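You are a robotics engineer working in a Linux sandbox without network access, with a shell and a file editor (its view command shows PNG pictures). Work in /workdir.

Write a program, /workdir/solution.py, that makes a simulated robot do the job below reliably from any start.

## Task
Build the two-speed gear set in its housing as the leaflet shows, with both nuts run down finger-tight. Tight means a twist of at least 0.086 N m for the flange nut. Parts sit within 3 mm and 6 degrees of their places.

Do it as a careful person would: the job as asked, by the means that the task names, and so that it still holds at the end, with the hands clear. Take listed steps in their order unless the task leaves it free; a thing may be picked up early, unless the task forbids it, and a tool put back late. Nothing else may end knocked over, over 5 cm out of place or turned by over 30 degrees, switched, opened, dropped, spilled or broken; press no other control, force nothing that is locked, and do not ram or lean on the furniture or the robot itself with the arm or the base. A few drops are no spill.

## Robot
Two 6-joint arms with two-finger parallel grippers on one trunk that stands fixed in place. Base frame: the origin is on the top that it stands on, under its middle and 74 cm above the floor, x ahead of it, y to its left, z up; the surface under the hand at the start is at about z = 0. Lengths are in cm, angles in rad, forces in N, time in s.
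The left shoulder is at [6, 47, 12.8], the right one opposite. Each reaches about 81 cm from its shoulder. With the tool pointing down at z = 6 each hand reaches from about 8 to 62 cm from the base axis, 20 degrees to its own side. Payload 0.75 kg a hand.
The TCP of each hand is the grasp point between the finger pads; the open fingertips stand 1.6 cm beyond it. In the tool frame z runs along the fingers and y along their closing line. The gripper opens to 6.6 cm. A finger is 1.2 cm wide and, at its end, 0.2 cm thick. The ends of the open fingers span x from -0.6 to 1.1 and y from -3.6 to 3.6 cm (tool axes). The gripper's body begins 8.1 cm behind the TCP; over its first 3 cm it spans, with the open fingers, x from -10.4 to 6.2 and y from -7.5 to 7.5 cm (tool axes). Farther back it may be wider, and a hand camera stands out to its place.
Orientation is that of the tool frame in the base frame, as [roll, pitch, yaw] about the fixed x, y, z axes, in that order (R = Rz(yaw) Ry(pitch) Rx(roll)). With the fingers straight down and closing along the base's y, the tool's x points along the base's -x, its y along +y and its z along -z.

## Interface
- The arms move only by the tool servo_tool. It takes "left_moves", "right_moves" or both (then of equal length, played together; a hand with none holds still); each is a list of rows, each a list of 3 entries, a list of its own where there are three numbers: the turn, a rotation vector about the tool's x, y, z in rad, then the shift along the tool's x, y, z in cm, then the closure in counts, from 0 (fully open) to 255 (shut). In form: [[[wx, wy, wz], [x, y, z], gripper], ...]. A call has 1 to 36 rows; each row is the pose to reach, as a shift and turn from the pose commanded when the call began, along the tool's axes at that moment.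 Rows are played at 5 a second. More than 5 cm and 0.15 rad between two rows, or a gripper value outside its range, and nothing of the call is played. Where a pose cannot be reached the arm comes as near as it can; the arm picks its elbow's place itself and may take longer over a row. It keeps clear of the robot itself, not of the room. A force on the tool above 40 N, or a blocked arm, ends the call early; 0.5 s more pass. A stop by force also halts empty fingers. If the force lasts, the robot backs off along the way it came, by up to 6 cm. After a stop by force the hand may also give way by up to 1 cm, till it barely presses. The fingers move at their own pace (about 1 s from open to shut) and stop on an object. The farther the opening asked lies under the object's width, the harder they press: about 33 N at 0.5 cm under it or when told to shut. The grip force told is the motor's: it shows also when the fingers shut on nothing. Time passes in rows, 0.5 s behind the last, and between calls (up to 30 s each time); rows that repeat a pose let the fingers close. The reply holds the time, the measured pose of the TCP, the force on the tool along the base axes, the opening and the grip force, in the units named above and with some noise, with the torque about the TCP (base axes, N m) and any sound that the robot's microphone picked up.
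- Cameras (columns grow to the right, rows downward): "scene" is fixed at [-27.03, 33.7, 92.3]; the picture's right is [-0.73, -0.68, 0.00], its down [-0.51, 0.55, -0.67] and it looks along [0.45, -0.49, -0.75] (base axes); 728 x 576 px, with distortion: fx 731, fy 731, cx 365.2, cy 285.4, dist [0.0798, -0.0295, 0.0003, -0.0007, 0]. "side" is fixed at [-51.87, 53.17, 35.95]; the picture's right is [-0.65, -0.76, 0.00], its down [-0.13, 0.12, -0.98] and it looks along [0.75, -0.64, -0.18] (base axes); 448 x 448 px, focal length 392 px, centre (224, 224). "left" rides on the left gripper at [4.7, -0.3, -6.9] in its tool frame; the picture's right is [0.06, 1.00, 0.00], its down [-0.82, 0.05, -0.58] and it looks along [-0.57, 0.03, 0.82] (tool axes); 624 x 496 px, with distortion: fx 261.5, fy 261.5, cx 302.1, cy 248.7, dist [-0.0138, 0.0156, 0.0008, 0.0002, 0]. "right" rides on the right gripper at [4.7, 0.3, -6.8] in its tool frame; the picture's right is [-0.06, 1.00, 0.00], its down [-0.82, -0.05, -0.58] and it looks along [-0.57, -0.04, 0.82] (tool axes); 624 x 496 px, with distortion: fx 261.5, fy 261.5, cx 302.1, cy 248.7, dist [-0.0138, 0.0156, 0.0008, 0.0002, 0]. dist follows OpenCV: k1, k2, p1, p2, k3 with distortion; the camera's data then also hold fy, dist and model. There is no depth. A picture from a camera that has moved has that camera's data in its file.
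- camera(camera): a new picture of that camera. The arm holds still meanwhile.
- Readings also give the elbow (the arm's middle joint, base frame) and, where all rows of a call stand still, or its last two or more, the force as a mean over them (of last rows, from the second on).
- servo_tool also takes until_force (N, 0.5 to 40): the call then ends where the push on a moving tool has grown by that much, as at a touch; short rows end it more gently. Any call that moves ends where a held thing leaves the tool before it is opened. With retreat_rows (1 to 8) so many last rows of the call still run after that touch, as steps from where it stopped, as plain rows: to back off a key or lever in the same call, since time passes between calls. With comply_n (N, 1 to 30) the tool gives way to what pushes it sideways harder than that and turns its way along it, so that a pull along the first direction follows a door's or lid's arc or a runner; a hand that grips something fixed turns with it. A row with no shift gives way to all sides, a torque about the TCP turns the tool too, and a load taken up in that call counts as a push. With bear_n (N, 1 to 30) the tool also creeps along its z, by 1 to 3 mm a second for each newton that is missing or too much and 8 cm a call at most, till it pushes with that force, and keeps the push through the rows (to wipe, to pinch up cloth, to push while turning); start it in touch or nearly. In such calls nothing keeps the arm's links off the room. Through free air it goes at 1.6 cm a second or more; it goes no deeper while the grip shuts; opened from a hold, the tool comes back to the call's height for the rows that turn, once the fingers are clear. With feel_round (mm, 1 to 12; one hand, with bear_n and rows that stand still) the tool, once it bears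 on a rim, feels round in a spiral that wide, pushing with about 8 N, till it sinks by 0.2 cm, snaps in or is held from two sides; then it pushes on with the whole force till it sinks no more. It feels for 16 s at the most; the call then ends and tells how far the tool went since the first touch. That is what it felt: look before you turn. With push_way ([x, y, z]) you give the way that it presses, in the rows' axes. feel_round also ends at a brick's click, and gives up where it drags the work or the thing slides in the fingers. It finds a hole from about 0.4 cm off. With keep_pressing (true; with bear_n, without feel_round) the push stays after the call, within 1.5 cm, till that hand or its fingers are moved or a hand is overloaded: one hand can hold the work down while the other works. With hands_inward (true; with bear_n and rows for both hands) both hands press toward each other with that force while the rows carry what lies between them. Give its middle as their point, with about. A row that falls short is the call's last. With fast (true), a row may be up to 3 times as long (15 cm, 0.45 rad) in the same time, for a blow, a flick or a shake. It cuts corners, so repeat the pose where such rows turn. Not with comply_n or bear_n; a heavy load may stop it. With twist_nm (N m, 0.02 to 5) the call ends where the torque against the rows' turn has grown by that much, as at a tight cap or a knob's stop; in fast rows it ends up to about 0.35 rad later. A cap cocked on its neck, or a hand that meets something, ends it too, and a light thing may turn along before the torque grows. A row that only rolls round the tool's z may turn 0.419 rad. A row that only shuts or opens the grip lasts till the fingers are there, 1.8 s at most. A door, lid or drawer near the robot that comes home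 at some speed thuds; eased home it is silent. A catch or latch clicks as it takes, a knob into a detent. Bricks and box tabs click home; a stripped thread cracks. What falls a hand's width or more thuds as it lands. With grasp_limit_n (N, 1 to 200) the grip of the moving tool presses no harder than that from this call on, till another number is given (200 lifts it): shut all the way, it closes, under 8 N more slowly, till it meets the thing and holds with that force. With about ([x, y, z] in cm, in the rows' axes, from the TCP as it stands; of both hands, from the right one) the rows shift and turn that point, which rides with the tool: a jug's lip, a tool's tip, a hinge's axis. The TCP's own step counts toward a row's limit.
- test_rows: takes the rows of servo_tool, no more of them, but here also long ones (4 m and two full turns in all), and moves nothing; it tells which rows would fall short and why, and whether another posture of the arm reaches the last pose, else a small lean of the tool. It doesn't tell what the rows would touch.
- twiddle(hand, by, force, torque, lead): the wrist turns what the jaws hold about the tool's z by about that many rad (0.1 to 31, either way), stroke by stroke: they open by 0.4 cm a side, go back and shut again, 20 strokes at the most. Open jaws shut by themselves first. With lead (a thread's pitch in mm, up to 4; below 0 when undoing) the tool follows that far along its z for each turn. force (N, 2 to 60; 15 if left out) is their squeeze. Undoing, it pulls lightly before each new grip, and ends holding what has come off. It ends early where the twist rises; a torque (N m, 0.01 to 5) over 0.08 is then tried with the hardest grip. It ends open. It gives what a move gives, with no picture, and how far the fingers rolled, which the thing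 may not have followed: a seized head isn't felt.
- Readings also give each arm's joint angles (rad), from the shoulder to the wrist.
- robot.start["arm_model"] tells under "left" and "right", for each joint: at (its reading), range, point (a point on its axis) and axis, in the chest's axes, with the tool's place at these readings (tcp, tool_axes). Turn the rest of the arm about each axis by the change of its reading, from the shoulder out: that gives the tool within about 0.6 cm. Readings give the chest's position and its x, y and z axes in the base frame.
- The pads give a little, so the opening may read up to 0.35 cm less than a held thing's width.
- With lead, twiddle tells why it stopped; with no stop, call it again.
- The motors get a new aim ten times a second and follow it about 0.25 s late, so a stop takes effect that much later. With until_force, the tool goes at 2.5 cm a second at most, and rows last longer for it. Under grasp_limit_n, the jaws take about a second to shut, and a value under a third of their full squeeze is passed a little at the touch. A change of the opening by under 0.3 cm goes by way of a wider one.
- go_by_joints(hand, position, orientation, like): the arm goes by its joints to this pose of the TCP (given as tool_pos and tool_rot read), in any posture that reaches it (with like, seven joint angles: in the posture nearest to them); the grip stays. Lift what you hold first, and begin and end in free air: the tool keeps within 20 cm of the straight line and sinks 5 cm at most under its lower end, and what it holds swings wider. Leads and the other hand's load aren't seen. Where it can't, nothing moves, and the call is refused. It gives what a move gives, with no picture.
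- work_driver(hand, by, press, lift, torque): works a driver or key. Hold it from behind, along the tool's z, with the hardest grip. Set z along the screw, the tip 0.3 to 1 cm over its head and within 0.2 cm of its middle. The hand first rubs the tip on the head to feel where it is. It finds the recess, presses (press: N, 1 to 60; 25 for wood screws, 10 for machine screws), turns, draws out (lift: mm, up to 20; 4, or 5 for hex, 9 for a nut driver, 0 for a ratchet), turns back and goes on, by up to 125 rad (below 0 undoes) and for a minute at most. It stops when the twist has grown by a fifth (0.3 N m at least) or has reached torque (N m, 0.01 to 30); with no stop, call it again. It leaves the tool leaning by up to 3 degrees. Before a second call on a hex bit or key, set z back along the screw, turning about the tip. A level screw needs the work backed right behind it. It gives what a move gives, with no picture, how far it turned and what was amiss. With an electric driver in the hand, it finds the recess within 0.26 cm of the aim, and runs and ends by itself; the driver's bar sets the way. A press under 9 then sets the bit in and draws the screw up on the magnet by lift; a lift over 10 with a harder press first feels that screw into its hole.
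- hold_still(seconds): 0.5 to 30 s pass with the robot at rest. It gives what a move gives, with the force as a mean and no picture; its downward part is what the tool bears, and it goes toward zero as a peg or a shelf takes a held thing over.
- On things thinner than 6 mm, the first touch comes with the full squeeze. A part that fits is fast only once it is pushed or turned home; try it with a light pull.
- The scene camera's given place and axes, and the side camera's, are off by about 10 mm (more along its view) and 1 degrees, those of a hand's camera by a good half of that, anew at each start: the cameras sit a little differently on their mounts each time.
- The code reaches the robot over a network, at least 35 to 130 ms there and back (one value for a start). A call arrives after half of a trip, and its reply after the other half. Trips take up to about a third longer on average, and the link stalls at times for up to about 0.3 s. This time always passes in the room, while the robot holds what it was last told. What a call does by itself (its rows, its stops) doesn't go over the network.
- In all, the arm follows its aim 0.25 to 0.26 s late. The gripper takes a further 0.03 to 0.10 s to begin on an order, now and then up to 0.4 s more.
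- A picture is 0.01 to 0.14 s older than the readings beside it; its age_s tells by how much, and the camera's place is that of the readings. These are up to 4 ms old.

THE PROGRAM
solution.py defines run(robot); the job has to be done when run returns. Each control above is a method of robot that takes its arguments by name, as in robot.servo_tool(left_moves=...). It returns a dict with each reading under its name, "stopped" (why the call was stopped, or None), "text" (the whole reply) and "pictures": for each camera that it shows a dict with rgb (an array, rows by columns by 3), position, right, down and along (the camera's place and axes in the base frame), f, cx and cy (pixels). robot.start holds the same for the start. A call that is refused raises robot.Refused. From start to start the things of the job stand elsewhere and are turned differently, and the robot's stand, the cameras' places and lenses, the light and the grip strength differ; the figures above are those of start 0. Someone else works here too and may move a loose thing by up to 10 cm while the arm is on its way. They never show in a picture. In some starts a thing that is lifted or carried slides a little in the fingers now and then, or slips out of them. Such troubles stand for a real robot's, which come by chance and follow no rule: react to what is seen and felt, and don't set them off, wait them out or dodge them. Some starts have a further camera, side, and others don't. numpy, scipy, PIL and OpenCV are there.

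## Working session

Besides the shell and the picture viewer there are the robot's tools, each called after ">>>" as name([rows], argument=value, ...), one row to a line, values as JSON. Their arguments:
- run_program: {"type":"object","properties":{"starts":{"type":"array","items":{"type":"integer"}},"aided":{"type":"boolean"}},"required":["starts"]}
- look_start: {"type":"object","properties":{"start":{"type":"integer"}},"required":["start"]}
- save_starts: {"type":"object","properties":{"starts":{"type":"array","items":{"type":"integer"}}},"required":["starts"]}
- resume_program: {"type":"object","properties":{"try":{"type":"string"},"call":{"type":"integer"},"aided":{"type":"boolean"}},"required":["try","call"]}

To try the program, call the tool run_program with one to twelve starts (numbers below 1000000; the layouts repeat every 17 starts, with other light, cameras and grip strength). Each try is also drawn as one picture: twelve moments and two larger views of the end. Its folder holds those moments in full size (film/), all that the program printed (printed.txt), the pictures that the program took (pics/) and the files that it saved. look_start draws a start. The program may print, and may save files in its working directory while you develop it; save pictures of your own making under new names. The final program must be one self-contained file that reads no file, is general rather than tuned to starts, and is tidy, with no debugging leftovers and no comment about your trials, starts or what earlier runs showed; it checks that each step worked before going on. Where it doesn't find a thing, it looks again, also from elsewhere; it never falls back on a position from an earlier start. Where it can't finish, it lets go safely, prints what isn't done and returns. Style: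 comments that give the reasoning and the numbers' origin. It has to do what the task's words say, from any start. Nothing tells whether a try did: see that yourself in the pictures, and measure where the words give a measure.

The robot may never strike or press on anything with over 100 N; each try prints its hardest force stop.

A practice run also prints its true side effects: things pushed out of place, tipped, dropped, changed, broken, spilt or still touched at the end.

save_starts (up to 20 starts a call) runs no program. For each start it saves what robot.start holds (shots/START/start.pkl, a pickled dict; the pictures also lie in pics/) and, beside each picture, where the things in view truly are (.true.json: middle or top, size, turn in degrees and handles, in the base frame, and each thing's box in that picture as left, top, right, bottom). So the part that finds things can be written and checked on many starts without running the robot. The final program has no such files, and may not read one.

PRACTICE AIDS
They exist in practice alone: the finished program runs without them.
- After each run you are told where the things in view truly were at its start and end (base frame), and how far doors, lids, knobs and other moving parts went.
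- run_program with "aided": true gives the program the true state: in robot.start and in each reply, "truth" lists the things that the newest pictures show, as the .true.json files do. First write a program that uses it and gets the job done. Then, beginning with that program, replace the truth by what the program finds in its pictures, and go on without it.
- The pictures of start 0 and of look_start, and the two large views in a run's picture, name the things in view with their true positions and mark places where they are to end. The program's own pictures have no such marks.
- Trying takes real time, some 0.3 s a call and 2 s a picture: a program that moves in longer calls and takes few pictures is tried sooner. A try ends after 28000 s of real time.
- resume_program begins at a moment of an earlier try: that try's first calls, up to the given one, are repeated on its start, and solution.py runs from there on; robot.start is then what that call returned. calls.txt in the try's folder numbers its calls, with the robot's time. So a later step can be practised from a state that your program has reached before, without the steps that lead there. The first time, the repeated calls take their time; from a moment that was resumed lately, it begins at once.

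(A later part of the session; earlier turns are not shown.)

```bash
cd /workdir && cat src/c_parts.py src/d_view.py
```

```text
# ---------------------------------------------------------------------------
# The parts. All sizes are measured in close pictures of the hand cameras.
# ---------------------------------------------------------------------------

# Axes of the gear set in the housing, whose x runs from the input to the output shaft.
INPUT, OUTPUT, RAIL_AT = (-2.06, 0.0), (2.06, 0.0), (5.48, -3.4)
STUDS = (-7.8, 0.0), (7.8, 0.0)
DECK, BOSS_TOP, PILLAR_TOP, STUD_TOP = 2.4, 5.55, 8.53, 10.48


def housing_shape():
    s = Shape(face=0.92)
    base, block = box(-12.5, 12.5, -6.6, 6.6), box(-9.6, 9.6, -4.98, 3.6, 1.19)
    s.slab(base * 0.995, 0, 0.92)
    s.rim(base, 0.92, 160, FAR)
    s.rim(base, 0.15, 160, NEAR)
    s.slab(block, 0.92, DECK)
    s.rim(block, DECK, 140)
    for at in itertools.product((-11.4, 11.4), (-5.5, 5.5)):
        s.slab(hexagon(1.1, *at), 0.92, 1.42)
        s.rim(hexagon(1.1, *at), 1.42, 12)
    for at in (INPUT, OUTPUT):
        s.rim(circle(1.68, *at), DECK - 0.06, 36)
    for at in STUDS:
        pillar, stud = circle(1.05, *at), circle(0.48, *at)
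        s.slab(box(at[0] - 0.3, at[0] + 0.3, 0, 2.6), DECK, 4.4)
        s.slab(circle(1.35, *at), DECK, 4.8)
        s.slab(pillar, DECK, PILLAR_TOP)
        s.rim(pillar, PILLAR_TOP, 24)
        s.wall(pillar, 6.1, PILLAR_TOP, 6)
        s.slab(stud, PILLAR_TOP, STUD_TOP)
        s.rim(stud, PILLAR_TOP, 16, NEAR)
        s.wall(stud, PILLAR_TOP, STUD_TOP, 8)
        s.rim(circle(0.41, *at), STUD_TOP, 16, FAR)
    boss = circle(0.97, *RAIL_AT)
    s.slab(boss, DECK, BOSS_TOP)
    s.rim(boss, BOSS_TOP, 24)
    s.wall(boss, DECK, BOSS_TOP, 6)
    s.rim(circle(0.42, *RAIL_AT), BOSS_TOP - 0.04, 16)
    return s


def rack_shape():
    s = Shape(face=1.8, fold=2)
    block, ears = box(-1.8, 1.8, -6.8, 6.8, 0.3), box(-1.2, 1.2, -9, 9)
    s.slab(block, 0, 1.8)
    s.rim(block, 1.8, 100)
    s.rim(block, 0.0, 100, NEAR)
    s.slab(ears, 0, 0.3)
    s.rim(ears, 0.3, 120, keep=lambda x, y: abs(y) > 7)
    for y in (-8, 8):
        s.rim(circle(0.45, 0, y), 0.55, 16)
    return s


def bearing_shape():
    s = Shape(face=1.0, fold=0)
    s.slab(circle(1.6), 0, 0.95, circle(0.6))
    s.rim(circle(1.595), 0.85, 48, FAR)
    s.rim(circle(1.565), 0.05, 32, NEAR)
    s.rim(circle(1.332), 1.05, 48)
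    s.rim(circle(0.92), 1.05, 36)
    s.rim(circle(0.605)[::-1], 0.95, 24)
    return s


def gear_shape(teeth, root, tip, bore):
    s = Shape(face=1.3, fold=np.gcd(teeth, 6 if len(bore) == 6 else 0))
    flank = np.array([(root, 0.2), ((root + tip) / 2, 0.19), (tip, 0.07)])
    tooth = np.r_[flank * [1, -1], flank[::-1]] @ [1, 1j]
    ring = np.outer(np.exp(2j * PI * np.arange(teeth) / teeth), tooth).ravel()
    outline = np.c_[ring.real, ring.imag]
    s.slab(outline, 0.1, 1.3, bore)
    s.slab(circle(1.1), 0, 1.4, bore)
    for z, side in (1.3, ROUND), (0.1, NEAR):
        s.rim(outline, z, 11 * teeth, side, keep=lambda x, y: np.hypot(x, y) > root + 0.2)
    s.rim(bore[::-1], 1.37, 30)
    return s


def sleeve_shape():
    s = Shape(face=2.0, fold=0)
    outside, bore = circle(1.093), circle(0.8)
    s.slab(outside, 0, 2, bore)
    s.rim(outside, 1.98, 48)
    s.rim(bore[::-1], 1.98, 36)
    s.rim(outside, 0.05, 48, NEAR)
    s.wall(outside, 0, 2, 8)
    return s


def collar_shape():
    s = Shape(face=2.0, fold=0)
    for radius, z0, z1 in (1.6, 0, 0.55), (1.2, 0, 2), (1.6, 1.45, 1.95):
        s.slab(circle(radius), z0, z1, circle(0.71))
    s.rim(circle(1.603), 1.95, 60)
    s.rim(circle(0.72)[::-1], 1.92, 36)
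    for z in 0.08, 0.52, 1.49:
        s.rim(circle(1.6), z, 24, NEAR)
    return s


def nut_shape():
    s = Shape(face=1.0, fold=6)
    s.slab(circle(1.03), 0, 0.2, circle(0.5))
    s.slab(hexagon(1.72), 0, 1, circle(0.5))
    s.rim(hexagon(1.72), 1.0, 48)
    s.rim(circle(0.5)[::-1], 1.0, 30)
    s.rim(circle(1.03), 0.05, 30, NEAR)
    return s


def shaft_shape(body, fold):
    s = Shape(face=8.2, fold=fold)
    journal, shoulder = circle(0.58), circle(0.98)
    for outline, z0, z1 in (journal, 0, 8.1), (shoulder, 1, 1.5), (body, 1.5, 6.3):
        s.slab(outline, z0, z1)
    s.rim(journal, 0.12, 16, NEAR)
    s.rim(shoulder, 1.02, 24, NEAR)
    s.rim(shoulder, 1.5, 40)
    s.rim(body, 1.5, 24, NEAR)
    s.wall(body, 1.5, 6.3, 16)
    s.wall(journal, 6.4, 8.1, 8)
    s.rim(journal, 8.06, 24)
    s.rim(circle(0.44), 8.2, 16)
    for corner in body[:fold]:
        s.line([*corner, 1.5], [*corner, 6.3], 16)
    return s


def rail_shape():
    s = Shape(face=6.8, fold=0)
    s.slab(circle(0.39), 0, 6.72)
    s.wall(circle(0.39), 0.1, 6.7, 26)
    s.rim(circle(0.39), 0.1, 16, NEAR)
    s.rim(circle(0.39), 6.72, 24, FAR)
    s.rim(circle(0.34), 6.75, 20, NEAR)
    return s


def fork_shape():
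    """The origin is under the boss, and the prongs point along -x."""
    s = Shape(face=0.6)
    half = np.array([(-0.6, 0.68), (-3.1, 1.02), (-4.01, 1.85), (-5.58, 1.85), (-5.58, 1.5),
                     (-5.13, 1.28), (-4.31, 1.28), (-3.57, 0.55)])
    blade, boss = np.r_[half, half[::-1] * [1, -1]], circle(0.98)
    s.slab(blade, 0, 0.6)
    s.rim(blade, 0.6, 130, keep=lambda x, y: x < -0.9)
    s.rim(blade, 0.02, 130, NEAR, keep=lambda x, y: x < -0.9)
    s.slab(boss, 0, 2.4, circle(0.43))
    s.rim(boss, 2.38, 36)
    s.rim(boss, 0.02, 36, NEAR, keep=lambda x, y: x > -0.6)
    s.wall(boss, 0.5, 2.4, 8)
    s.rim(circle(0.43)[::-1], 2.33, 20)
    return s


def plate_shape():
    s = Shape(face=1.0)
    bar, tab = box(-9.17, 9.17, -2.27, 2.27, 1.2), box(4.28, 6.68, -4.6, -1.4, 0.8)
    holes = [circle(0.53, *at) for at in STUDS] + [circle(0.47, *RAIL_AT)]
    pockets = [circle(1.66, *at) for at in (INPUT, OUTPUT)]
    bores = [circle(0.99, *at) for at in (INPUT, OUTPUT)]
    s.slab(bar, 0, 0.5, *holes, *bores)
    s.slab(bar, 0.5, 1, *holes, *pockets)
    s.slab(tab, 0, 1, *holes)
    for z, side in (1.0, FAR), (0.0, NEAR):
        s.rim(bar, z, 150, side, keep=lambda x, y: (y > 0) | (abs(x - 5.48) > 1.3))
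        s.rim(tab, z, 40, side, keep=lambda x, y: y < -2.4)
    for hole in holes:
        s.rim(hole[::-1], 0.93, 20)
    for pocket, bore in zip(pockets, bores):
        s.rim(pocket[::-1], 0.95, 36)
        s.rim(bore[::-1], 0.5, 24)
        s.rim(bore[::-1], 0.0, 24, NEAR)
    return s


def post_shape(*steps):
    s = Shape()
    for radius, height in steps:
        s.slab(circle(radius), 0, height)
    return s


def kind(shape, name, colour, patch, width=0.0, grip_height=0.0, grips=24, first_grip=0.0,
         rests=((Y, 0),)):
    """Add what tells a part from the others, and how it is held.

    patch: points of its face that have its colour. The fingertips take it at grip_height,
    where it is that wide, from one of so many evenly spread headings.
    rests: the ways it can lie on the table, as turns from upright.
    """
    shape.name, shape.colour, shape.patch = name, colour, np.insert(patch, 2, shape.face, 1)
    shape.width, shape.grip_height = width, grip_height
    shape.headings = first_grip + np.arange(grips) * 2 * PI / grips
    shape.rests = []
    for axis, angle in rests:
        corners = carry(about(axis, angle), shape.corners)
        shape.rests.append(shift(z=-corners[:, 2].min()) @ about(axis, angle))
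    return shape


SMALL, LARGE = (12, 1.26, 1.88), (18, 2.08, 2.71)
HOUSING = housing_shape()
RACK = kind(rack_shape(), "shaft rack", "bright", box(-1.4, 1.4, -6.3, 6.3, 1.3))
BEARING = kind(bearing_shape(), "ball bearing", "red", circle(1.14), 3.2, 0.48)
INPUT_SHAFT = kind(shaft_shape(hexagon(1.28), 6), "input shaft", "dark", circle(0.2), 1.16, 6.5,
                   rests=[(Y, 1.63)])
OUTPUT_SHAFT = kind(shaft_shape(circle(0.685), 0), "output shaft", "bright", circle(0.2), 1.16, 6.5,
                    rests=[(Y, 1.63)])
SMALL_DRIVE = kind(gear_shape(*SMALL, hexagon(1.47)), "small drive gear", "dark",
                   circle(1.05), 3.76, 0.3, 12)
SMALL_DRIVEN = kind(gear_shape(*SMALL, circle(0.72)), "small driven gear", "bright",
                    circle(1.05), 3.76, 0.3, 12)
LARGE_DRIVE = kind(gear_shape(*LARGE, hexagon(1.47)), "large drive gear", "dark",
                   circle(1.6), 5.4, 0.4, 18)
LARGE_DRIVEN = kind(gear_shape(*LARGE, circle(0.72)), "large driven gear", "bright",
                    circle(1.6), 5.4, 0.4, 18)
GEARS = SMALL_DRIVE, SMALL_DRIVEN, LARGE_DRIVE, LARGE_DRIVEN
SLEEVE = kind(sleeve_shape(), "spacer sleeve", "bronze", circle(0.97), 2.2, 0.9,
              rests=[(Y, 0), (Y, PI / 2)])
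COLLAR = kind(collar_shape(), "shift collar", "bright", circle(1.15), 3.2, 1.2,
              rests=[(Y, 0), (Y, PI / 2)])
FORK = kind(fork_shape(), "shift fork", "bronze", box(-3.2, -1.5, -0.4, 0.4, 0.3), 1.98, 1.0,
            rests=[(Y, 0), (X, PI / 2), (X, -PI / 2), (Y, PI + 0.37)])
RAIL = kind(rail_shape(), "shift rail", "bright", circle(0.15), 0.78, 5.6, rests=[(Y, PI / 2)])
PLATE = kind(plate_shape(), "bearing plate", "dark", box(-6, 6, -1.95, 1.95, 1.9), 4.6, 0.3, 2)
NUT = kind(nut_shape(), "flange nut", "bright", circle(0.7), 1.72, 0.35, 6, PI / 6,
           rests=[(Y, 0), (Y, 1.78), (Y, PI)])
# The robot's own camera post and the feet of its arms, with some room to spare.
POST, ARM_FOOT = post_shape((5.5, 8), (4, 90)), post_shape((10, 2), (7, 17))


class Thing:
    """rack: the rack that it stands in; stray: it need not stand level on bare table."""

    def __init__(self, shape, pose, rack=None, stray=False):
        self.shape, self.pose, self.rack, self.stray = shape, pose, rack, stray


# ---------------------------------------------------------------------------
# Pictures: a shape is found by laying its edges over the edges of the picture
# ---------------------------------------------------------------------------

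# share: the part of the edges in view that were found; count: how many were in view;
# weight: the inverse covariance that the picture alone gives the pose.
Fit = namedtuple("Fit", "pose share count weight")


def credit(fit):
    """A fit's share, discounted where few edges were in view."""
    return fit.share * fit.count / (fit.count + 15)


def sample(image, pixels, how=cv2.INTER_LINEAR):
    return cv2.remap(image, pixels.astype(np.float32), None, how)


class View:
    """A picture, the pose of its camera, and the known things that may hide others."""

    def __init__(self, picture, things=()):
        self.focal = np.array([picture["f"], picture.get("fy", picture["f"])])
        self.centre = np.array([picture["cx"], picture["cy"]])
        self.lens = np.array(picture.get("dist", np.zeros(5)), float)
        self.pose = shift(*picture["position"])
        axes = np.array([picture["right"], picture["down"], picture["along"]]).T
        self.pose[:3, :3] = Rotation.from_matrix(axes).as_matrix()
        self.things = list(things)
        self.image = cv2.GaussianBlur(np.asarray(picture["rgb"], np.float32), (0, 0), 0.7)
        self.slope_x = cv2.Scharr(self.image, -1, 1, 0, scale=1 / 32)
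        self.slope_y = cv2.Scharr(self.image, -1, 0, 1, scale=1 / 32)
        self.grain = np.median(norm(self.slope_x[::3, ::3], axis=2))
        self.free = np.zeros(self.image.shape[:2], np.uint8)
        self.free[4:-4, 4:-4] = 1

    def pixels(self, points):
        seen = carry(inv(self.pose), points)
        depth = np.maximum(seen[..., 2], 0.3)
        x, y = np.clip(seen[..., 0] / depth, -20, 20), np.clip(seen[..., 1] / depth, -20, 20)
        k1, k2, p1, p2, k3 = self.lens
        r = np.minimum(x * x + y * y, 3)
        bend = 1 + r * (k1 + r * (k2 + r * k3))
        bent = np.stack([x * bend + 2 * p1 * x * y + p2 * (r + 2 * x * x),
                         y * bend + 2 * p2 * x * y + p1 * (r + 2 * y * y)], -1)
        return bent * self.focal + self.centre

    def cover(self, corners, margin=4):
        """Leave out what lies behind the convex body with these corners."""
        hull = cv2.convexHull(np.rint(self.pixels(corners)).astype(np.int32))
        cv2.fillConvexPoly(self.free, hull, 0)
        cv2.polylines(self.free, [hull], True, 0, 2 * margin)

    def shows(self, points, but=None):
        """Which points are in sight; the thing of shape and pose `but` hides none."""
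        if not len(points):
            return np.zeros(0, bool)
        shown = sample(self.free, self.pixels(points)[None], cv2.INTER_NEAREST)[0] > 0
        for thing in self.things:
            if not (but and thing.shape is but[0] and apart(thing.pose, but[1]) < 2):
                local = inv(thing.pose)
                shown[shown] = ~thing.shape.hides(carry(local, points[shown]),
                                                  (local @ self.pose)[:3, 3])
        return shown

    def tints(self, points, but=None):
        """Colours of those points in sight, as logarithms: green, red and blue over green."""
        points = points[self.shows(points, but)]
        if not len(points):
            return np.full((1, 3), np.nan)
        red, green, blue = np.log(sample(self.image, self.pixels(points)[None])[0] + 3).T
        return np.c_[green, red - green, blue - green]

    def edges(self, shape, pose):
        points, ways = shape.edges((inv(pose) @ self.pose)[:3, 3])
        shown = self.shows(carry(pose, points), (shape, pose))
        return points[shown], ways[shown]

    def project(self, pose, points, ways):
        """Pixels of edge points, the normals there, and how far moves of pose shift them."""
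        pixels = self.pixels(carry(pose, points))
        tangents = unit(self.pixels(carry(pose, points + 0.02 * ways)) - pixels)
        normals = np.c_[tangents[:, 1], -tangents[:, 0]]
        relative = inv(self.pose) @ pose
        seen = carry(relative, points)
        pull = normals * self.focal / seen[:, 2:]
        pull = np.c_[pull, -(pull * seen[:, :2]).sum(1) / seen[:, 2]] @ relative[:3, :3]
        return pixels, normals, np.c_[pull, np.cross(points, pull)]

    def slopes(self, pixels, normals):
        """Colour change across and along each edge, for a row of pixels to each normal."""
        gx = sample(self.slope_x, pixels, cv2.INTER_CUBIC)
        gy = sample(self.slope_y, pixels, cv2.INTER_CUBIC)
        nx, ny = normals[:, 0, None, None], normals[:, 1, None, None]
        return norm(gx * nx + gy * ny, axis=2), norm(gy * nx - gx * ny, axis=2)

    def match(self, pixels, normals, reach):
        """How far off the likeliest edge lies along each normal, and how much it counts."""
        offsets = np.arange(-reach - 1, reach + 1.01, 0.5)
        across, lengthwise = self.slopes(pixels[:, None] + normals[:, None] * offsets[:, None],
                                         normals)
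        inner = across[:, 1:-1]
        peak = ((inner >= across[:, :-2]) & (inner > across[:, 2:])
                & (inner > 1.5 * lengthwise[:, 1:-1]) & (inner > 3 * self.grain + 0.5))
        merit = peak * np.sqrt(inner) * np.exp(-(offsets[1:-1] / reach) ** 2)
        row, best = np.arange(len(pixels)), merit.argmax(1) + 1
        before, top, after = (across[row, best + k] for k in (-1, 0, 1))
        summit = 0.25 * (after - before) / np.maximum(2 * top - before - after, 1e-6)
        found = peak.any(1)
        return found * (offsets[best] + summit), found * top / (top + 8 * self.grain + 3)

    def fit(self, shape, pose, spread, reaches=(5, 3, 2, 1.5), expected=None):
        """Robust least squares from pose on; expected and spread are what is known before."""
        expected = pose if expected is None else expected
        prior = inv(spread)
        for reach in reaches:
            points, ways = self.edges(shape, pose)
            if len(points) < 8:
                return Fit(expected, 0.0, 0, np.zeros((6, 6)))
            pixels, normals, moves = self.project(pose, points, ways)
            moves[:, 5] *= shape.fold > 0
            gaps, trust = self.match(pixels, normals, reach)
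            change = np.zeros(6)
            for _ in range(4):
                # An edge is good to half a pixel; those that disagree fade out.
                weights = trust / 0.5 ** 2 / (1 + ((gaps - moves @ change) * 4 / reach) ** 2)
                weight = moves.T @ (moves * weights[:, None])
                pull = moves.T @ (weights * gaps) + prior @ between(pose, expected)
                change = np.linalg.solve(weight + prior, pull)
            pose = pose @ step(change)
        share = np.mean((trust > 0) & (abs(gaps - moves @ change) < 1))
        return Fit(pose, share, len(points), weight)

    def slide(self, shape, pose, reach):
        """Move the shape by up to reach pixels to where it lies best: (merit, pose)."""
        points, ways = self.edges(shape, pose)
        if len(points) < 8:
            return 0.0, pose
        every = len(points) // 120 + 1
        pixels, normals, _ = self.project(pose, points[::every], ways[::every])
        row = np.arange(-reach, reach + 1, 2.0)
        offsets = np.stack(np.meshgrid(row, row), -1).reshape(-1, 2)
        across, lengthwise = self.slopes(pixels[:, None] + offsets, normals)
        merit = (np.maximum(across - lengthwise, 0) / (across + 8)).mean(0)
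        ray = carry(inv(self.pose) @ pose, points.mean(0))
        moved = ray / ray[2] + np.r_[offsets[merit.argmax()] / self.focal, 0]
        swing = turn(np.cross(unit(ray), unit(moved)))
        return merit.max(), self.pose @ swing @ inv(self.pose) @ pose

    def hunt(self, shape, pose, spread, tries, reach):
        """A fit from afar: it starts from the best of many poses drawn from the spread."""
        draws = np.random.default_rng(0).multivariate_normal(np.zeros(6), spread, tries)
        draws[0] = 0
        starts = sorted((self.slide(shape, pose @ step(draw), reach) for draw in draws),
                        key=lambda start: -start[0])
        fits = [self.fit(shape, start, spread, (8, 6, 4, 3, 2, 1.5)[2 * (reach < 16):], pose)
                for _, start in starts[:4]]
        return max([self.fit(shape, pose, spread)] + fits, key=credit)


class Plan:
    """A picture redrawn as seen from above, true for things at one height."""

    def __init__(self, view, middle, reach, height, cell):
        self.view, self.cell, self.height = view, cell, height
        row = np.arange(-reach, reach, cell)
        self.corner = np.asarray(middle[:2]) + row[0]
        x, y = np.meshgrid(middle[0] + row, middle[1] + row)
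        pixels = view.pixels(np.dstack([x, y, np.full_like(x, height)]))
        blur = 0.4 * cell * view.focal[0] / norm(view.pose[:3, 3] - [*middle[:2], height])
        image = sample(cv2.GaussianBlur(view.image, (0, 0), blur), pixels)
        image -= cv2.GaussianBlur(image, (0, 0), 2.5)  # soft shadows are no edges
        gx, gy = (cv2.Scharr(image, -1, *order, scale=1 / 32) for order in ((1, 0), (0, 1)))
        # Doubling the angle of the slope makes dark-on-light and light-on-dark alike.
        field = np.dstack([(gx * gx - gy * gy).sum(2), 2 * (gx * gy).sum(2)])
        free = sample(view.free, pixels, cv2.INTER_NEAREST)
        field *= (free / ((gx * gx + gy * gy).sum(2) + (2 * view.grain + 2) ** 2))[..., None]
        self.field = field

    def find(self, shape, count, yaws=None):
        """The best few places of an upright shape: (merit, pose)."""
        level = abs(shape.points[:, 2] - shape.face) < 0.15
        points, ways = (a[level, :2] @ [1, 1j] for a in (shape.points, shape.ways))
        half = int(abs(points).max() / self.cell) + 2
        if yaws is None:
            period = 2 * PI / shape.fold if shape.fold else 1e-3
            yaws = np.linspace(0, period, int(period * half / 1.5) + 1, endpoint=False)
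        best, turned = np.zeros((2,) + self.field.shape[:2], np.float32)
        padded = np.pad(self.field, ((half, half), (half, half), (0, 0)))
        for yaw in yaws:
            at, doubled = points * np.exp(1j * yaw) / self.cell, -(ways * np.exp(1j * yaw)) ** 2
            stamp = np.zeros((2 * half + 1, 2 * half + 1, 2), np.float32)
            cells = tuple(np.rint([at.imag + half, at.real + half]).astype(int))
            np.add.at(stamp, cells, np.c_[doubled.real, doubled.imag] / len(points))
            merit = cv2.matchTemplate(padded, stamp, cv2.TM_CCORR)
            turned[merit > best] = yaw
            best = np.maximum(best, merit)
        found = []
        for _ in range(count):
            _, merit, _, (i, j) = cv2.minMaxLoc(best)
            place = shift(*self.corner + self.cell * np.array([i, j]), self.height - shape.face)
            found.append((merit, place @ about(Z, turned[j, i])))
            cv2.circle(best, (i, j), half // 2, 0, -1)
        return found
```

```bash
cd /workdir && cat src/e_arm.py src/f_bench.py
```

```text
# ---------------------------------------------------------------------------
# The arms
# ---------------------------------------------------------------------------

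# From the task's text and robot.start["arm_model"]: waist, shoulder, elbow and a wrist of
# three joints whose axes meet. The upper arm is cranked against the shoulder's zero.
SHOULDERS = {"left": np.array([6, 47, 12.8]), "right": np.array([6, -47, 12.8])}
UPPER_ARM, FOREARM, HAND, CRANK = 30.585, 30.0, 19.975, 0.19595
JOINT_AXES = Z, Y, Y, Z, Y, Z
DOWN = about(Y, PI)
# Joint ranges less a margin; elbow and wrist also keep away from their straight postures.
LOWEST = np.array([-2.9, -1.6, 0.55, -2.9, 0.3, -2.9])
HIGHEST = np.array([2.9, 1.15, 2.95, 2.9, 2.1, 2.9])
# Measured between aims and readings: a joint stops short by its friction (rad), the more so
# under load, and yields to that load (both in rad per N m).
FRICTION = np.array([4.8, 3.4, 4.6, 1.7, 1.6, 5.2]) * 1e-3
BINDING = np.array([0, 1.12, 0.77, 1, 1, 0]) * 1e-3
YIELD = np.array([0, 2.35, 2.5, 4.5, 2.4, 0]) * 1e-3
# Play behind the motors, which no reading shows (rad).
PLAY = np.array([1, 1, 1.5, 3, 3, 4]) * 1e-3
# The end of a finger in the tool frame, from the task's text and the hand's own pictures.
FULL_OPEN, TIP_X, TIP_Z = 6.6, 0.2, 1.7


def links(side, joints):
    """The frames of the six joints and of the tool."""
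    angles = joints + [0, CRANK, -CRANK, 0, 0, 0]
    frame, frames = shift(*SHOULDERS[side]), []
    for j, length in enumerate((0, UPPER_ARM, FOREARM, 0, 0, HAND)):
        frames.append(frame @ about(JOINT_AXES[j], angles[..., j]))
        frame = frames[-1] @ shift(z=length)
    return frames + [frame]


def posture(side, tool):
    """Joint angles for a tool pose, elbow up; out of reach the elbow comes out straight."""
    wrist = tool[..., :3, 3] - HAND * tool[..., :3, 2] - SHOULDERS[side]
    span = np.clip(norm(wrist, axis=-1), 1, UPPER_ARM + FOREARM - 1e-6)
    waist = np.arctan2(wrist[..., 1], wrist[..., 0])
    shoulder = (np.arctan2(norm(wrist[..., :2], axis=-1), wrist[..., 2])
                - np.arccos((UPPER_ARM ** 2 + span ** 2 - FOREARM ** 2) / (2 * UPPER_ARM * span)))
    elbow = np.arccos((span ** 2 - UPPER_ARM ** 2 - FOREARM ** 2) / (2 * UPPER_ARM * FOREARM))
    rest = about(Y, -shoulder - elbow) @ about(Z, -waist) @ tool
    return np.stack([waist, shoulder - CRANK, elbow + CRANK,
                     np.arctan2(rest[..., 1, 2], rest[..., 0, 2]),
                     np.arccos(np.clip(rest[..., 2, 2], -1, 1)),
                     np.arctan2(rest[..., 2, 1], -rest[..., 2, 0])], -1)


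def gravity(side, joints):
    """Torque of the arm's weight on each joint (N m), for rough masses of its three limbs."""
    frames = links(side, joints)
    torques = np.zeros(np.shape(joints))
    for k, kg, middle in (1, 0.93, [-1.2, 0, 20.7]), (2, 0.85, [0, 0, 18.2]), (5, 0.9, [-0.8, 0, 10]):
        for j in range(k + 1):
            lever = (frames[k] @ [*middle, 1])[..., :3] - frames[j][..., :3, 3]
            twist = np.cross(lever, -0.0981 * kg * UP)
            torques[..., j] += (twist * frames[j][..., :3, JOINT_AXES[j]]).sum(-1)
    return torques


def finger_edges():
    """The outline of the open fingers as their own camera sees it."""
    s = Shape()
    for side in (-1, 1):
        y = side * FULL_OPEN / 2
        s.line([-0.157, y, TIP_Z], [0.834, y, TIP_Z], 10)
        s.line([-0.157, y, TIP_Z], [-1.243, y + side * 0.306, TIP_Z - 3], 20)
        s.line([0.834, y + side * 0.182, TIP_Z], [1.236, y + side * 1.062, TIP_Z - 2], 20)
    return s


def finger_corners(opening, side, backs):
    """The corners of a finger's cross-sections, so far back from its tip."""
    return np.array([(x, side * (opening / 2 + y), TIP_Z - back) for back in backs
                     for x in (-0.16 - 0.36 * back, 0.83 + 0.2 * back + 0.25 * max(back - 1.5, 0))
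                     for y in (0.1 * back, 0.18 + 0.44 * back - 0.15 * max(back - 3, 0))])


def hand_points(opening):
    """Points on the hand's surface: fingers, body, camera and the camera's bracket."""
    sections = np.vstack([finger_corners(opening, side, np.arange(0, 7.1, 0.7))
                          for side in (-1, 1)]).reshape(-1, 2, 2, 3)
    points = [np.linspace(sections[:, 0], sections[:, 1], 4).reshape(-1, 3)]
    for x0, x1, y, z in (-2.5, 2.5, 7.5, -7.3), (3, 6.5, 1.5, -6.3), (-10.5, -4, 2.5, -9.3):
        points.append(list(itertools.product(np.linspace(x0, x1, 4), np.linspace(-y, y, int(y) + 2),
                                             (z, z - 4))))
    return np.vstack(points)


def eased(rows):
    """The parts of a way that is so many full rows long, with short rows at both ends."""
    count = np.arange(1, int(rows + min(rows, 1)) + 3)
    lengths = np.minimum(np.minimum(count, count[::-1]), 3)
    return np.cumsum(lengths) / lengths.sum()


class Arm:
    """One arm. It is told true poses and makes up for what its readings get wrong."""

    # Expected size of the joints' zero errors, their bending per N m, and the camera's seat.
    TRIM_SPREAD = np.r_[[0.04] * 6, 1e-6, 0.002, 0.002, 0.01, 0.01, 0.01, [0.5] * 3, [0.01] * 3]

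    def __init__(self, robot, side):
        self.robot, self.side = robot, side
        self.trim = np.zeros(18)
        self.sightings = []
        self.slack = np.eye(4)
        self.opening = FULL_OPEN
        self.read(robot.hold_still(seconds=0.5))
        self.lose_aim()
        view = View(robot.camera(camera=side)["pictures"][side])
        self.told_mount = inv(links(side, self.joints)[-1]) @ view.pose
        self.fingers = self.view = self.table_tint = None
        self.held = self.hold = None

    def read(self, reply):
        tool = shift(*reply[self.side + "_tool_pos"])
        tool[:3, :3] = Rotation.from_euler("xyz", reply[self.side + "_tool_rot"]).as_matrix()
        self.joints = posture(self.side, tool)
        self.width = reply[self.side + "_grip_width"]
        self.twist = reply[self.side + "_wrist_torque"][2]

    def true_tool(self, joints, trim):
        bent = joints + trim[..., :6] + trim[..., 6:12] * gravity(self.side, joints)
        return links(self.side, bent)[-1]

    @property
    def tool(self):
        return self.true_tool(self.joints, self.trim) @ self.slack

    @property
    def mount(self):
        return self.told_mount @ step(self.trim[12:])

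    def joints_for(self, tool):
        """The readings at which the tool is truly at that pose."""
        joints = posture(self.side, tool @ inv(self.slack)) - self.trim[:6]
        return joints - self.trim[6:12] * gravity(self.side, joints)

    def margin(self, tool):
        """How far (rad) the joints stay inside their ranges at that pose."""
        joints = self.joints_for(tool)
        return np.minimum(joints - LOWEST, HIGHEST - joints).min(-1)

    def leaned(self, tool, pivot):
        """That pose, its fingers raised away from the shoulder if it is out of reach."""
        outward = pivot - SHOULDERS[self.side]
        facing = shift(*pivot) @ about(Z, np.arctan2(outward[1], outward[0]))
        poses = facing @ about(Y, -np.arange(0, 1.0, 0.03)) @ inv(facing) @ tool
        return poses[np.argmax(self.joints_for(poses)[:, 2] > LOWEST[2])]

    def spread(self, pose, play=PLAY):
        """Covariance that loose joints give the apparent pose of a thing at rest."""
        frames = links(self.side, self.joints)
        moves = np.array([restate(inv(frames[j]) @ pose)[:, 3 + JOINT_AXES[j]] * play[j]
                          for j in range(6)])
        return moves.T @ moves + doubt(0.02, 0.02, 0.001, 0.001)

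    def aim_for(self, joints, drag=0.0):
        """The aim that brings the joints there; drag is the way each is turning, from -1 to 1."""
        load = gravity(self.side, joints)
        return joints + (FRICTION + BINDING * abs(load)) * drag - YIELD * load

    def lose_aim(self):
        """Rows are relative to an aim that cannot be read, so it has to be guessed."""
        self.aim, self.aim_gain = self.aim_for(self.joints), 1.0

    def play(self, aims, **options):
        """Send joint aims as rows, and tell whether they were all played."""
        closure = round(255 * np.clip(1 - self.opening / FULL_OPEN, 0, 1))
        while aims:
            poses = links(self.side, np.array([self.aim] + aims[:36]))[-1]
            shifts, turns = norm(between(poses[:-1], poses[1:]).reshape(-1, 2, 3), axis=2).T
            # A call stays under half a turn, where a rotation vector would jump.
            count = max(np.searchsorted(np.cumsum(turns), 3.0), 1)
            rows = [[move[3:].tolist(), move[:3].tolist(), closure]
                    for move in between(poses[0], poses[1:count + 1])]
            reply = self.robot.servo_tool(**{self.side + "_moves": rows}, **options,
                                          fast=bool(shifts.max() > 4.9 or turns.max() > 0.148))
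            self.read(reply)
            self.aim, aims = aims[count - 1].copy(), aims[count:]
            if reply["stopped"] or "out of reach" in reply["text"]:
                self.lose_aim()
                if "commanded pose is now the measured one" in reply["text"]:
                    self.aim = self.joints.copy()
                return False
        return True

    def line(self, start, end, pace):
        """Poses on the straight way, eased at both ends; pace is the longest row in cm."""
        # The hand must spin the way that its last joint allows, not the shortest way.
        change = posture(self.side, end) - posture(self.side, start)
        spin = change[5] - change[0]
        move = between(start, end @ about(Z, -spin))
        rows = max(norm(move[:3]) / pace, (norm(move[3:]) + abs(spin)) * 20 / pace)
        return [start @ step(move * part) @ about(Z, spin * part) for part in eased(rows)]

    def move(self, *poses, pace=5.0, **how):
        return self.follow([pose for start, end in zip((self.tool,) + poses, poses)
                            for pose in self.line(start, end, pace)], **how)

    def follow(self, way, touching=False, rest=0):
        """One row to each pose, every joint aimed ahead by its friction and its sag."""
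        aims, last, drag = [], self.joints, 0.0
        for joints in self.joints_for(np.array(way)):
            drag = np.clip(drag + (joints - last) / 0.0007, -1, 1)
            aims.append(self.aim_for(joints, drag))
            last = joints
        played = self.play(aims + aims[-1:] * rest)
        if played and not touching:
            # In free air, what is left of the way shows the error of the guessed aim.
            self.aim += self.aim_gain * (self.joints - last)
            self.aim_gain = max(self.aim_gain / (1 + self.aim_gain), 0.2)
        return played

    def roll(self, angle, pace, **options):
        """Turn the last joint alone, pace rad to a row."""
        return self.play([self.aim + np.eye(6)[5] * angle * part for part in eased(abs(angle) / pace)],
                         **options)

    def grip(self, opening):
        self.opening = opening
        self.play([self.aim_for(self.joints)])

    def holds(self):
        """The pads give, so the opening reads up to 0.35 cm under the part's width."""
        return -0.4 < self.width - self.held.shape.width < 0.3

    def check_hold(self):
        if not self.holds():
            raise Trouble(f"the {self.held.shape.name} is not in the fingers")

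    def look(self, things=()):
        view = View(self.robot.camera(camera=self.side)["pictures"][self.side], things)
        self.joints = posture(self.side, view.pose @ inv(self.told_mount))
        self.slack = np.eye(4)
        view.pose = self.tool @ self.mount
        if self.fingers is None and self.width > FULL_OPEN - 0.05:
            self.find_fingers(view)
        for side, backs in itertools.product((-1, 1), ((0, 1.5), (1.5, 3), (3, 7))):
            view.cover(carry(self.tool, finger_corners(self.width, side, backs)))
        return view

    def find_fingers(self, view):
        """The fingertips in the picture tell how the camera sits on the hand."""
        to_tool = restate(inv(self.mount))
        spread = to_tool @ np.diag(self.TRIM_SPREAD[12:] ** 2) @ to_tool.T
        fit = view.hunt(finger_edges(), self.tool, spread, 16, 40)
        if fit.share > 0.8:
            self.fingers = inv(view.pose) @ fit.pose, fit.weight
            self.trim[12:] = between(self.told_mount, inv(fit.pose) @ view.pose)
            view.pose = self.tool @ self.mount

    def note(self, view, fit):
        """Keep a sighting of the housing for the calibration."""
        weight = inv(self.spread(fit.pose) + inv(fit.weight + 1e-3 * np.eye(6)))
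        self.sightings.append((self.joints, inv(view.pose) @ fit.pose, np.linalg.cholesky(weight)))

    def misfit(self, trim, housing):
        """Weighted disagreement of the sightings with a trim and a housing pose."""
        errors = [trim / self.TRIM_SPREAD]
        mount = self.told_mount @ step(trim[12:])
        if self.fingers:
            seen, weight = self.fingers
            weight = inv(inv(weight + 1e-3 * np.eye(6)) + doubt(0.02, 0.05, 0.02, 0.003, TIP_Z))
            errors.append(between(seen, inv(mount)) @ np.linalg.cholesky(weight))
        if self.sightings:
            joints, seen, roots = map(np.array, zip(*self.sightings))
            off = between(seen, inv(self.true_tool(joints, trim) @ mount) @ housing)
            off = np.einsum("ni,nij->nj", off, roots)
            errors.append((off / (1 + (off ** 2).sum(1, keepdims=True) / 30) ** 0.25).ravel())
        return np.concatenate(errors)


# ---------------------------------------------------------------------------
# The bench: where things are, and how a hand gets about between them
# ---------------------------------------------------------------------------

ON_TABLE = (PLATE, RACK, FORK, LARGE_DRIVE, LARGE_DRIVEN, SMALL_DRIVE, SMALL_DRIVEN, BEARING,
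            SLEEVE, COLLAR, NUT)
COUNTS = {BEARING: 4, NUT: 2}
# As far as the two hands reach.
TABLE = np.array(list(itertools.product(range(2, 63, 4), range(-54, 55, 4), [1.0])))


def hand_pose(point, heading, pitch=0.0):
    """The tool at a point, its camera looking along heading, its fingers raised by pitch."""
    return shift(*point) @ about(Z, heading) @ about(Y, -pitch) @ DOWN


def ground_tints(view, shape, pose, gap):
    """The colours of the ground just outside a shape."""
    corners = carry(pose, shape.corners).astype(np.float32)
    points, ways = along(cv2.convexHull(corners[:, :2].copy())[:, 0], 60)
    points = np.insert(points + gap * ways[:, ::-1] * [1, -1], 2, corners[:, 2].min(), 1)
    return view.tints(points[~shape.hides(carry(inv(pose), points), (inv(pose) @ view.pose)[:3, 3])])


def bareness(view, shape, pose, table_tint):
    """How much of the ground round a shape has the table's hue."""
    _, red, blue = (ground_tints(view, shape, pose, 0.1 + 0.15 * shape.radius) - table_tint).T
    return np.mean((abs(red + blue) < 0.07) & (abs(red - blue) < 0.18))
< truncated lines 304-306 >
...e(shape, rest):
    """The edges that a part lying that way shows from above, as a flat shape; and its pose in it."""
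    if tilt_of(rest) == 0:
        return shape, rest
    rest = shift(*-carry(rest, shape.corners).mean(0)[:2]) @ rest
    points, ways = shape.edges(carry(inv(rest), 50 * UP))
    points = carry(rest, points)
    flat = Shape(face=points[:, 2].mean())
    flat.edge(np.insert(points[:, :2], 2, flat.face, 1), ways @ rest[:3, :3].T)
    return flat, rest


def lying_doubt(shape, pose, *spreads):
    """As doubt(), but in the table's axes and about the middle of a part that lies any way."""
    to_part = restate(inv(shift(*carry(pose, shape.corners).mean(0))) @ pose)
    return to_part @ doubt(*spreads) @ to_part.T


def colour_of(view, shape, pose):
    """A part's colour, judged against the table round it so that the light cancels."""
    light, red, blue = (np.median(view.tints(carry(pose, shape.patch), (shape, pose)), 0)
                        - np.median(ground_tints(view, shape, pose, 1.2), 0))
    if max(red, -blue) > 0.22:
        return "red" if red > -blue else "bronze"
    # Black and grey parts stay bluish even where they glare.
    return "bright" if light - 3 * blue > -0.35 else "dark"


class Bench:
    def __init__(self, robot):
        self.robot = robot
        self.arms = [Arm(robot, side) for side in SHOULDERS]
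        self.housing = Thing(HOUSING, np.eye(4))
        self.posts = [Thing(POST, np.eye(4))] + [Thing(ARM_FOOT, shift(*at[:2]))
                                                 for at in SHOULDERS.values()]
        self.loose, self.built = [], []
        self.working = self.lost_at = None

    @property
    def things(self):
        return [self.housing] + self.built + self.loose

    # -- getting about --

    def room(self, points, but=None, floor=0.0):
        """The least distance of each set of points from all that rises above floor."""
        nearest = np.full(points.shape[:-2], 5.0)
        for thing in self.things + self.posts:
            reach = norm(points[..., :2] - thing.pose[:2, 3], axis=-1).min()
            if thing is not but and reach < thing.shape.radius + 5:
                local = carry(inv(thing.pose), points)
                for slab in thing.shape.slabs:
                    if thing.pose[2, 3] + slab.high[2] > floor:
                        nearest = np.minimum(nearest, slab.distance(local).min(-1))
        return nearest

    def travel(self, arm, goal, rest=1):
        """Up, across and down, high enough for the hand and its load to pass everything."""
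        self.working = arm
        for other in self.arms:
            if other is not arm and abs(other.tool[1, 3]) < 40:
                self.fly(other, self.parking(other))
        self.fly(arm, goal, rest)

    def parking(self, arm):
        x, y, _ = SHOULDERS[arm.side]
        return hand_pose((x + 22, 0.92 * y, 18), 0.0)

    def fly(self, arm, goal, rest=0):
        arm.slack = np.eye(4)
        points, pivot = hand_points(max(arm.width, arm.opening)), [0, 0, TIP_Z]
        if arm.held:
            load = carry(arm.hold, arm.held.shape.corners[::3])
            points, pivot = np.vstack([points, load]), arm.hold[:3, 3]
        start = arm.tool
        # Round the camera post, the way leads through the middle of the arm's own side.
        halfway = arm.line(start, goal, 5.0)
        aside = halfway[len(halfway) // 2].copy()
        aside[:2, 3] = 26, SHOULDERS[arm.side][1] / 2
        ways = []
        for stops, height in itertools.product(([start, goal], [start, aside, goal]), range(4, 20, 2)):
            tops = [shift(z=max(height - carry(pose, pivot)[2], 0)) @ pose for pose in stops]
            tops = [arm.leaned(pose, carry(pose, pivot)) for pose in tops]
            across = [pose for a, b in zip(tops, tops[1:]) for pose in arm.line(a, b, 1.5)]
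            ways.append((self.room(carry(np.array(across), points)).min(), tops))
            if ways[-1][0] > 1.4:
                break
        room, tops = max(ways, key=lambda way: way[0])
        dbg("fly", arm.side, goal[:3, 3], "room", room, "z", tops[0][2, 3], len(tops))
        stops = [a for a, b in zip(tops + [goal], [start] + tops) if not np.allclose(a, b)]
        if stops and not arm.move(*stops, rest=rest):
            raise Trouble(f"the {arm.side} arm was stopped on its way")

    def viewpoint(self, arm, point, distance, spin=0.0, lean=0.0, pitch=0.0):
        """A pose from which the point shows beyond the fingertips, 7 degrees off the tool's z."""
        outward = point - SHOULDERS[arm.side]
        pose = (shift(*point) @ about(Z, np.arctan2(outward[1], outward[0])) @ about(Y, -lean)
                @ hand_pose((0, 0, 0), spin, pitch)
                @ shift(0.13 * distance - arm.mount[0, 3], 0, -distance - arm.mount[2, 3]))
        return arm.leaned(pose, point)

    # -- the housing, and the arms' errors measured against it --

    def overviews(self):
        """Pictures of the whole table: the scene camera's, then one from each raised hand."""
        yield View(self.robot.camera(camera="scene")["pictures"]["scene"])
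        for arm in self.arms:
            arm.move(hand_pose((18, SHOULDERS[arm.side][1] / 3, 26), 0.0), rest=2)
            view = arm.look()
            arm.move(self.parking(arm))
            yield view

    def spot_housing(self):
        for view in self.overviews():
            places = Plan(view, (30, 0), 36, HOUSING.face, 0.25).find(HOUSING, 3)
            fits = [view.fit(HOUSING, pose @ about(Z, yaw), doubt(1, 1, 0.03, 0.05), (6, 4, 3, 2, 1.5))
                    for _, pose in places for yaw in (0, PI)]
            best = max(fits, key=credit)
            # Laid over it the wrong way round, the shape still finds two thirds of its edges.
            if best.share > 0.72:
                self.housing.pose = shift(*best.pose[:2, 3]) @ about(Z, yaw_of(best.pose))
                return
        raise Trouble("the housing is nowhere to be seen")

    def solve(self, arms, housing_doubt=1e-4):
        """Fit the arms' trims, and the housing's place, to all sightings."""
        def housing(v):
            return self.housing.pose @ step([v[0], v[1], 0, 0, 0, v[2] / 50])

        def errors(v):
            trims = zip(arms, v[3:].reshape(len(arms), -1))
            return np.concatenate([arm.misfit(trim, housing(v)) for arm, trim in trims]
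                                  + [v[:3] / housing_doubt])

        now = np.concatenate([np.zeros(3)] + [arm.trim for arm in arms])
        best = least_squares(errors, now, method="lm", ftol=1e-4).x
        self.housing.pose = housing(best)
        for arm, trim in zip(arms, best[3:].reshape(len(arms), -1)):
            arm.trim = trim

    def calibrate(self):
        """Each hand looks at the housing in five postures; the pictures serve the search too."""
        for arm in self.arms:
            arm.move(self.parking(arm))
        self.spot_housing()
        taken = []
        for arm in self.arms:
            for way in (30, 0, 0.5), (25, 1.3, 0.1, 0.3), (23, 2.5, 0.3), (22, 0.3), (25, -1.3, 0.1, 0.3):
                self.travel(arm, self.viewpoint(arm, carry(self.housing.pose, DECK * UP), *way), 2)
                view = arm.look([self.housing])
                taken.append((arm, arm.joints, view))
                spread = arm.spread(self.housing.pose, np.full(6, 0.025)) + doubt(1, 1, 0.01, 0.02)
                view.things = []
                fit = view.hunt(HOUSING, self.housing.pose, spread / (1 + len(arm.sightings)) ** 2, 40, 40)
                if fit.share > 0.7:
                    arm.note(view, fit)
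                    self.solve(self.arms, 1.5)
        for arm, joints, view in taken:
            view.pose, view.things = arm.true_tool(joints, arm.trim) @ arm.mount, self.things
            arm.view = view
        for arm in self.arms:
            arm.table_tint = np.nanmedian(np.vstack([ground_tints(view, HOUSING, self.housing.pose, 2.5)
                                                     for own, _, view in taken if own is arm]), 0)
        for arm, _, view in taken:
            self.scan(arm, view)

    def sight(self, arm, learn=False):
        """A picture near the housing; the housing in it tells where the hand truly is."""
        view = arm.look(self.things)
        fingers_only = view.free.copy()
        if arm.held:
            for slab in arm.held.shape.slabs:
                view.cover(carry(arm.tool @ arm.hold, slab.corners))
        fit = view.fit(HOUSING, self.housing.pose, arm.spread(self.housing.pose))
        if fit.share < 0.6:
            fit = view.hunt(HOUSING, self.housing.pose, 9 * arm.spread(self.housing.pose), 4, 16)
        view.free = fingers_only
        dbg("  sight", fit.share, fit.count, between(arm.tool, self.housing.pose @ inv(fit.pose) @ arm.tool) * [10, 10, 10, 1e3, 1e3, 1e3])
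        if fit.share >= 0.6:
            if learn:
                arm.note(view, fit)
                self.solve([arm])
            view.pose = self.housing.pose @ inv(fit.pose) @ view.pose
            arm.slack = inv(arm.tool) @ view.pose @ inv(arm.mount)
        return view

    # -- finding parts --

    def missing(self, shapes=ON_TABLE):
        known = [thing.shape for thing in self.things]
        return [shape for shape in shapes if known.count(shape) < COUNTS.get(shape, 1)]

    def candidates(self, arm, view, shape, plan):
        """Places in a plan that have the shape's edges and colour, and bare table all round."""
        def looks_right(pose):
            return (bareness(view, shape, pose, arm.table_tint) > 0.7
                    and colour_of(view, shape, pose) == shape.colour)

        for merit, pose in plan.find(shape, 8 if shape.radius < 3 else 3):
            if merit > 0.2 and norm(view.pose[:3, 3] - pose[:3, 3]) < 45 and looks_right(pose):
                fit = view.fit(shape, pose, doubt(0.5, 0.2, 0.01, 0.2), (4, 3, 2, 1.5))
                whole = len(shape.edges((inv(fit.pose) @ view.pose)[:3, 3])[0])
                least = 0.55 if shape in GEARS else 0.72
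                if fit.count > 0.7 * whole and fit.share > least and looks_right(fit.pose):
                    yield fit

    def scan(self, arm, view):
        """Enter the missing things that a picture shows on the table."""
        ray = view.pose[:3, :3] @ [0, -0.35, 1]
        middle, plans = view.pose[:3, 3] - ray * view.pose[2, 3] / ray[2], {}
        for shape in self.missing():
            key = shape.face, 0.125 if shape.radius < 3 else 0.25
            if key not in plans:
                plans[key] = Plan(view, middle, 25, *key)
            for fit in self.candidates(arm, view, shape, plans[key]):
                if shape in self.missing() and self.room(fit.pose[None, :3, 3]) > 0.5:
                    dbg("found", shape.name, fit.pose[:3, 3], fit.share)
                    self.loose.append(Thing(shape, fit.pose))

    def could_lie(self, arm, view, shape, pose, slack):
        """A part rests on bare table or on something known, and lies inside nothing."""
        corners = carry(pose, shape.corners[::3])
        gaps, lowest = self.room(corners[:, None]), corners[:, 2].min()
        return (lowest > -slack and np.median(gaps) > 0.4 - slack
                and (gaps.min() < slack or lowest < slack and bareness(view, shape, pose, arm.table_tint) > 0.5))

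    def scan_for_stray(self, arm, view, shape):
        """Enter a part that has fallen, however it lies and whatever it lies on."""
        fits = []
        for rest in shape.rests:
            flat, rest = from_above(shape, rest)
            for ground in (0, 1.2, DECK, 9.5) + (4, 6, 8) * (flat is shape):
                plan = Plan(view, arm.tool[:3, 3], 20 - ground, ground + flat.face, 0.125)
                for merit, place in plan.find(flat, 8):
                    pose = place @ rest
                    if merit > 0.15 and self.could_lie(arm, view, shape, pose, 1.0):
                        fit = view.hunt(shape, pose, lying_doubt(shape, pose, 0.4, 0.5, 0.2, 0.2), 8, 6)
                        if self.could_lie(arm, view, shape, fit.pose, 0.5):
                            fits.append(fit)
        dbg("  strays", [(round(float(credit(fit)), 2), fit.count, fit.pose[:3, 3], round(float(tilt_of(fit.pose)), 2)) for fit in sorted(fits, key=credit)[::-1][:3]])
        if fits and credit(best := max(fits, key=credit)) > 0.55:
            self.loose.append(Thing(shape, best.pose, stray=True))

    def close_looks(self, point):
        """Poses from which a hand sees the ground round a point from above."""
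        arm = self.working
        for spin, distance in (0, 22), (2.6, 20), (-1.3, 24), (1.3, 24):
            pose = self.viewpoint(arm, np.r_[point, 0], distance, spin, 0.1)
            if arm.margin(pose) > 0 and self.room(carry(pose, hand_points(FULL_OPEN))) > 1:
                yield arm, pose

    def wide_looks(self, point, spread):
        """Poses that cover the table; each shows the most of what is still unseen near point."""
        likely = np.exp(-norm(TABLE[:, :2] - point, axis=1) / spread)
        lookouts = []
        for arm, x, y, heading in itertools.product(self.arms, (16, 27, 38), (0.3, 0.6, 0.9),
                                                    (0, -1.5, 1.5, 3.1)):
            pose = hand_pose((x, y * SHOULDERS[arm.side][1], 23), heading, 0.25)
            if arm.margin(pose) > 0 and self.room(carry(pose, hand_points(FULL_OPEN))) > 2:
                arm.view.pose = pose @ arm.mount
                covered = norm(TABLE - arm.view.pose[:3, 3], axis=1) < 42
                for corner in itertools.product((-2, 2), (-2, 2), [0]):
                    covered &= arm.view.shows(TABLE + corner)
                lookouts.append((arm, pose, covered))

        def worth(lookout):
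            arm, pose, covered = lookout
            effort = 4 + abs(arm.joints_for(pose) - arm.joints).max() + 6 * (arm is not self.working)
            return likely @ covered / effort

        for _ in range(24):
            lookouts.sort(key=worth)
            arm, pose, covered = lookouts.pop()
            likely[covered] *= 0.15
            yield arm, pose

    def search(self, shapes):
        """Look over the table, first where something went missing, till the shapes are found."""
        if self.lost_at is None:
            looks = self.wide_looks((28, 0), 60)
        else:
            looks = itertools.chain(self.close_looks(self.lost_at), self.wide_looks(self.lost_at, 15))
        while missing := self.missing(shapes):
            arm, pose = next(looks, (None, None))
            if not arm:
                raise Trouble("not found: " + ", ".join(shape.name for shape in missing))
            arm.opening = FULL_OPEN
            self.travel(arm, pose)
            view = arm.look(self.things)
            self.scan(arm, view)
            if self.lost_at is not None:
                for shape in self.missing(shapes):
                    self.scan_for_stray(arm, view, shape)
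```

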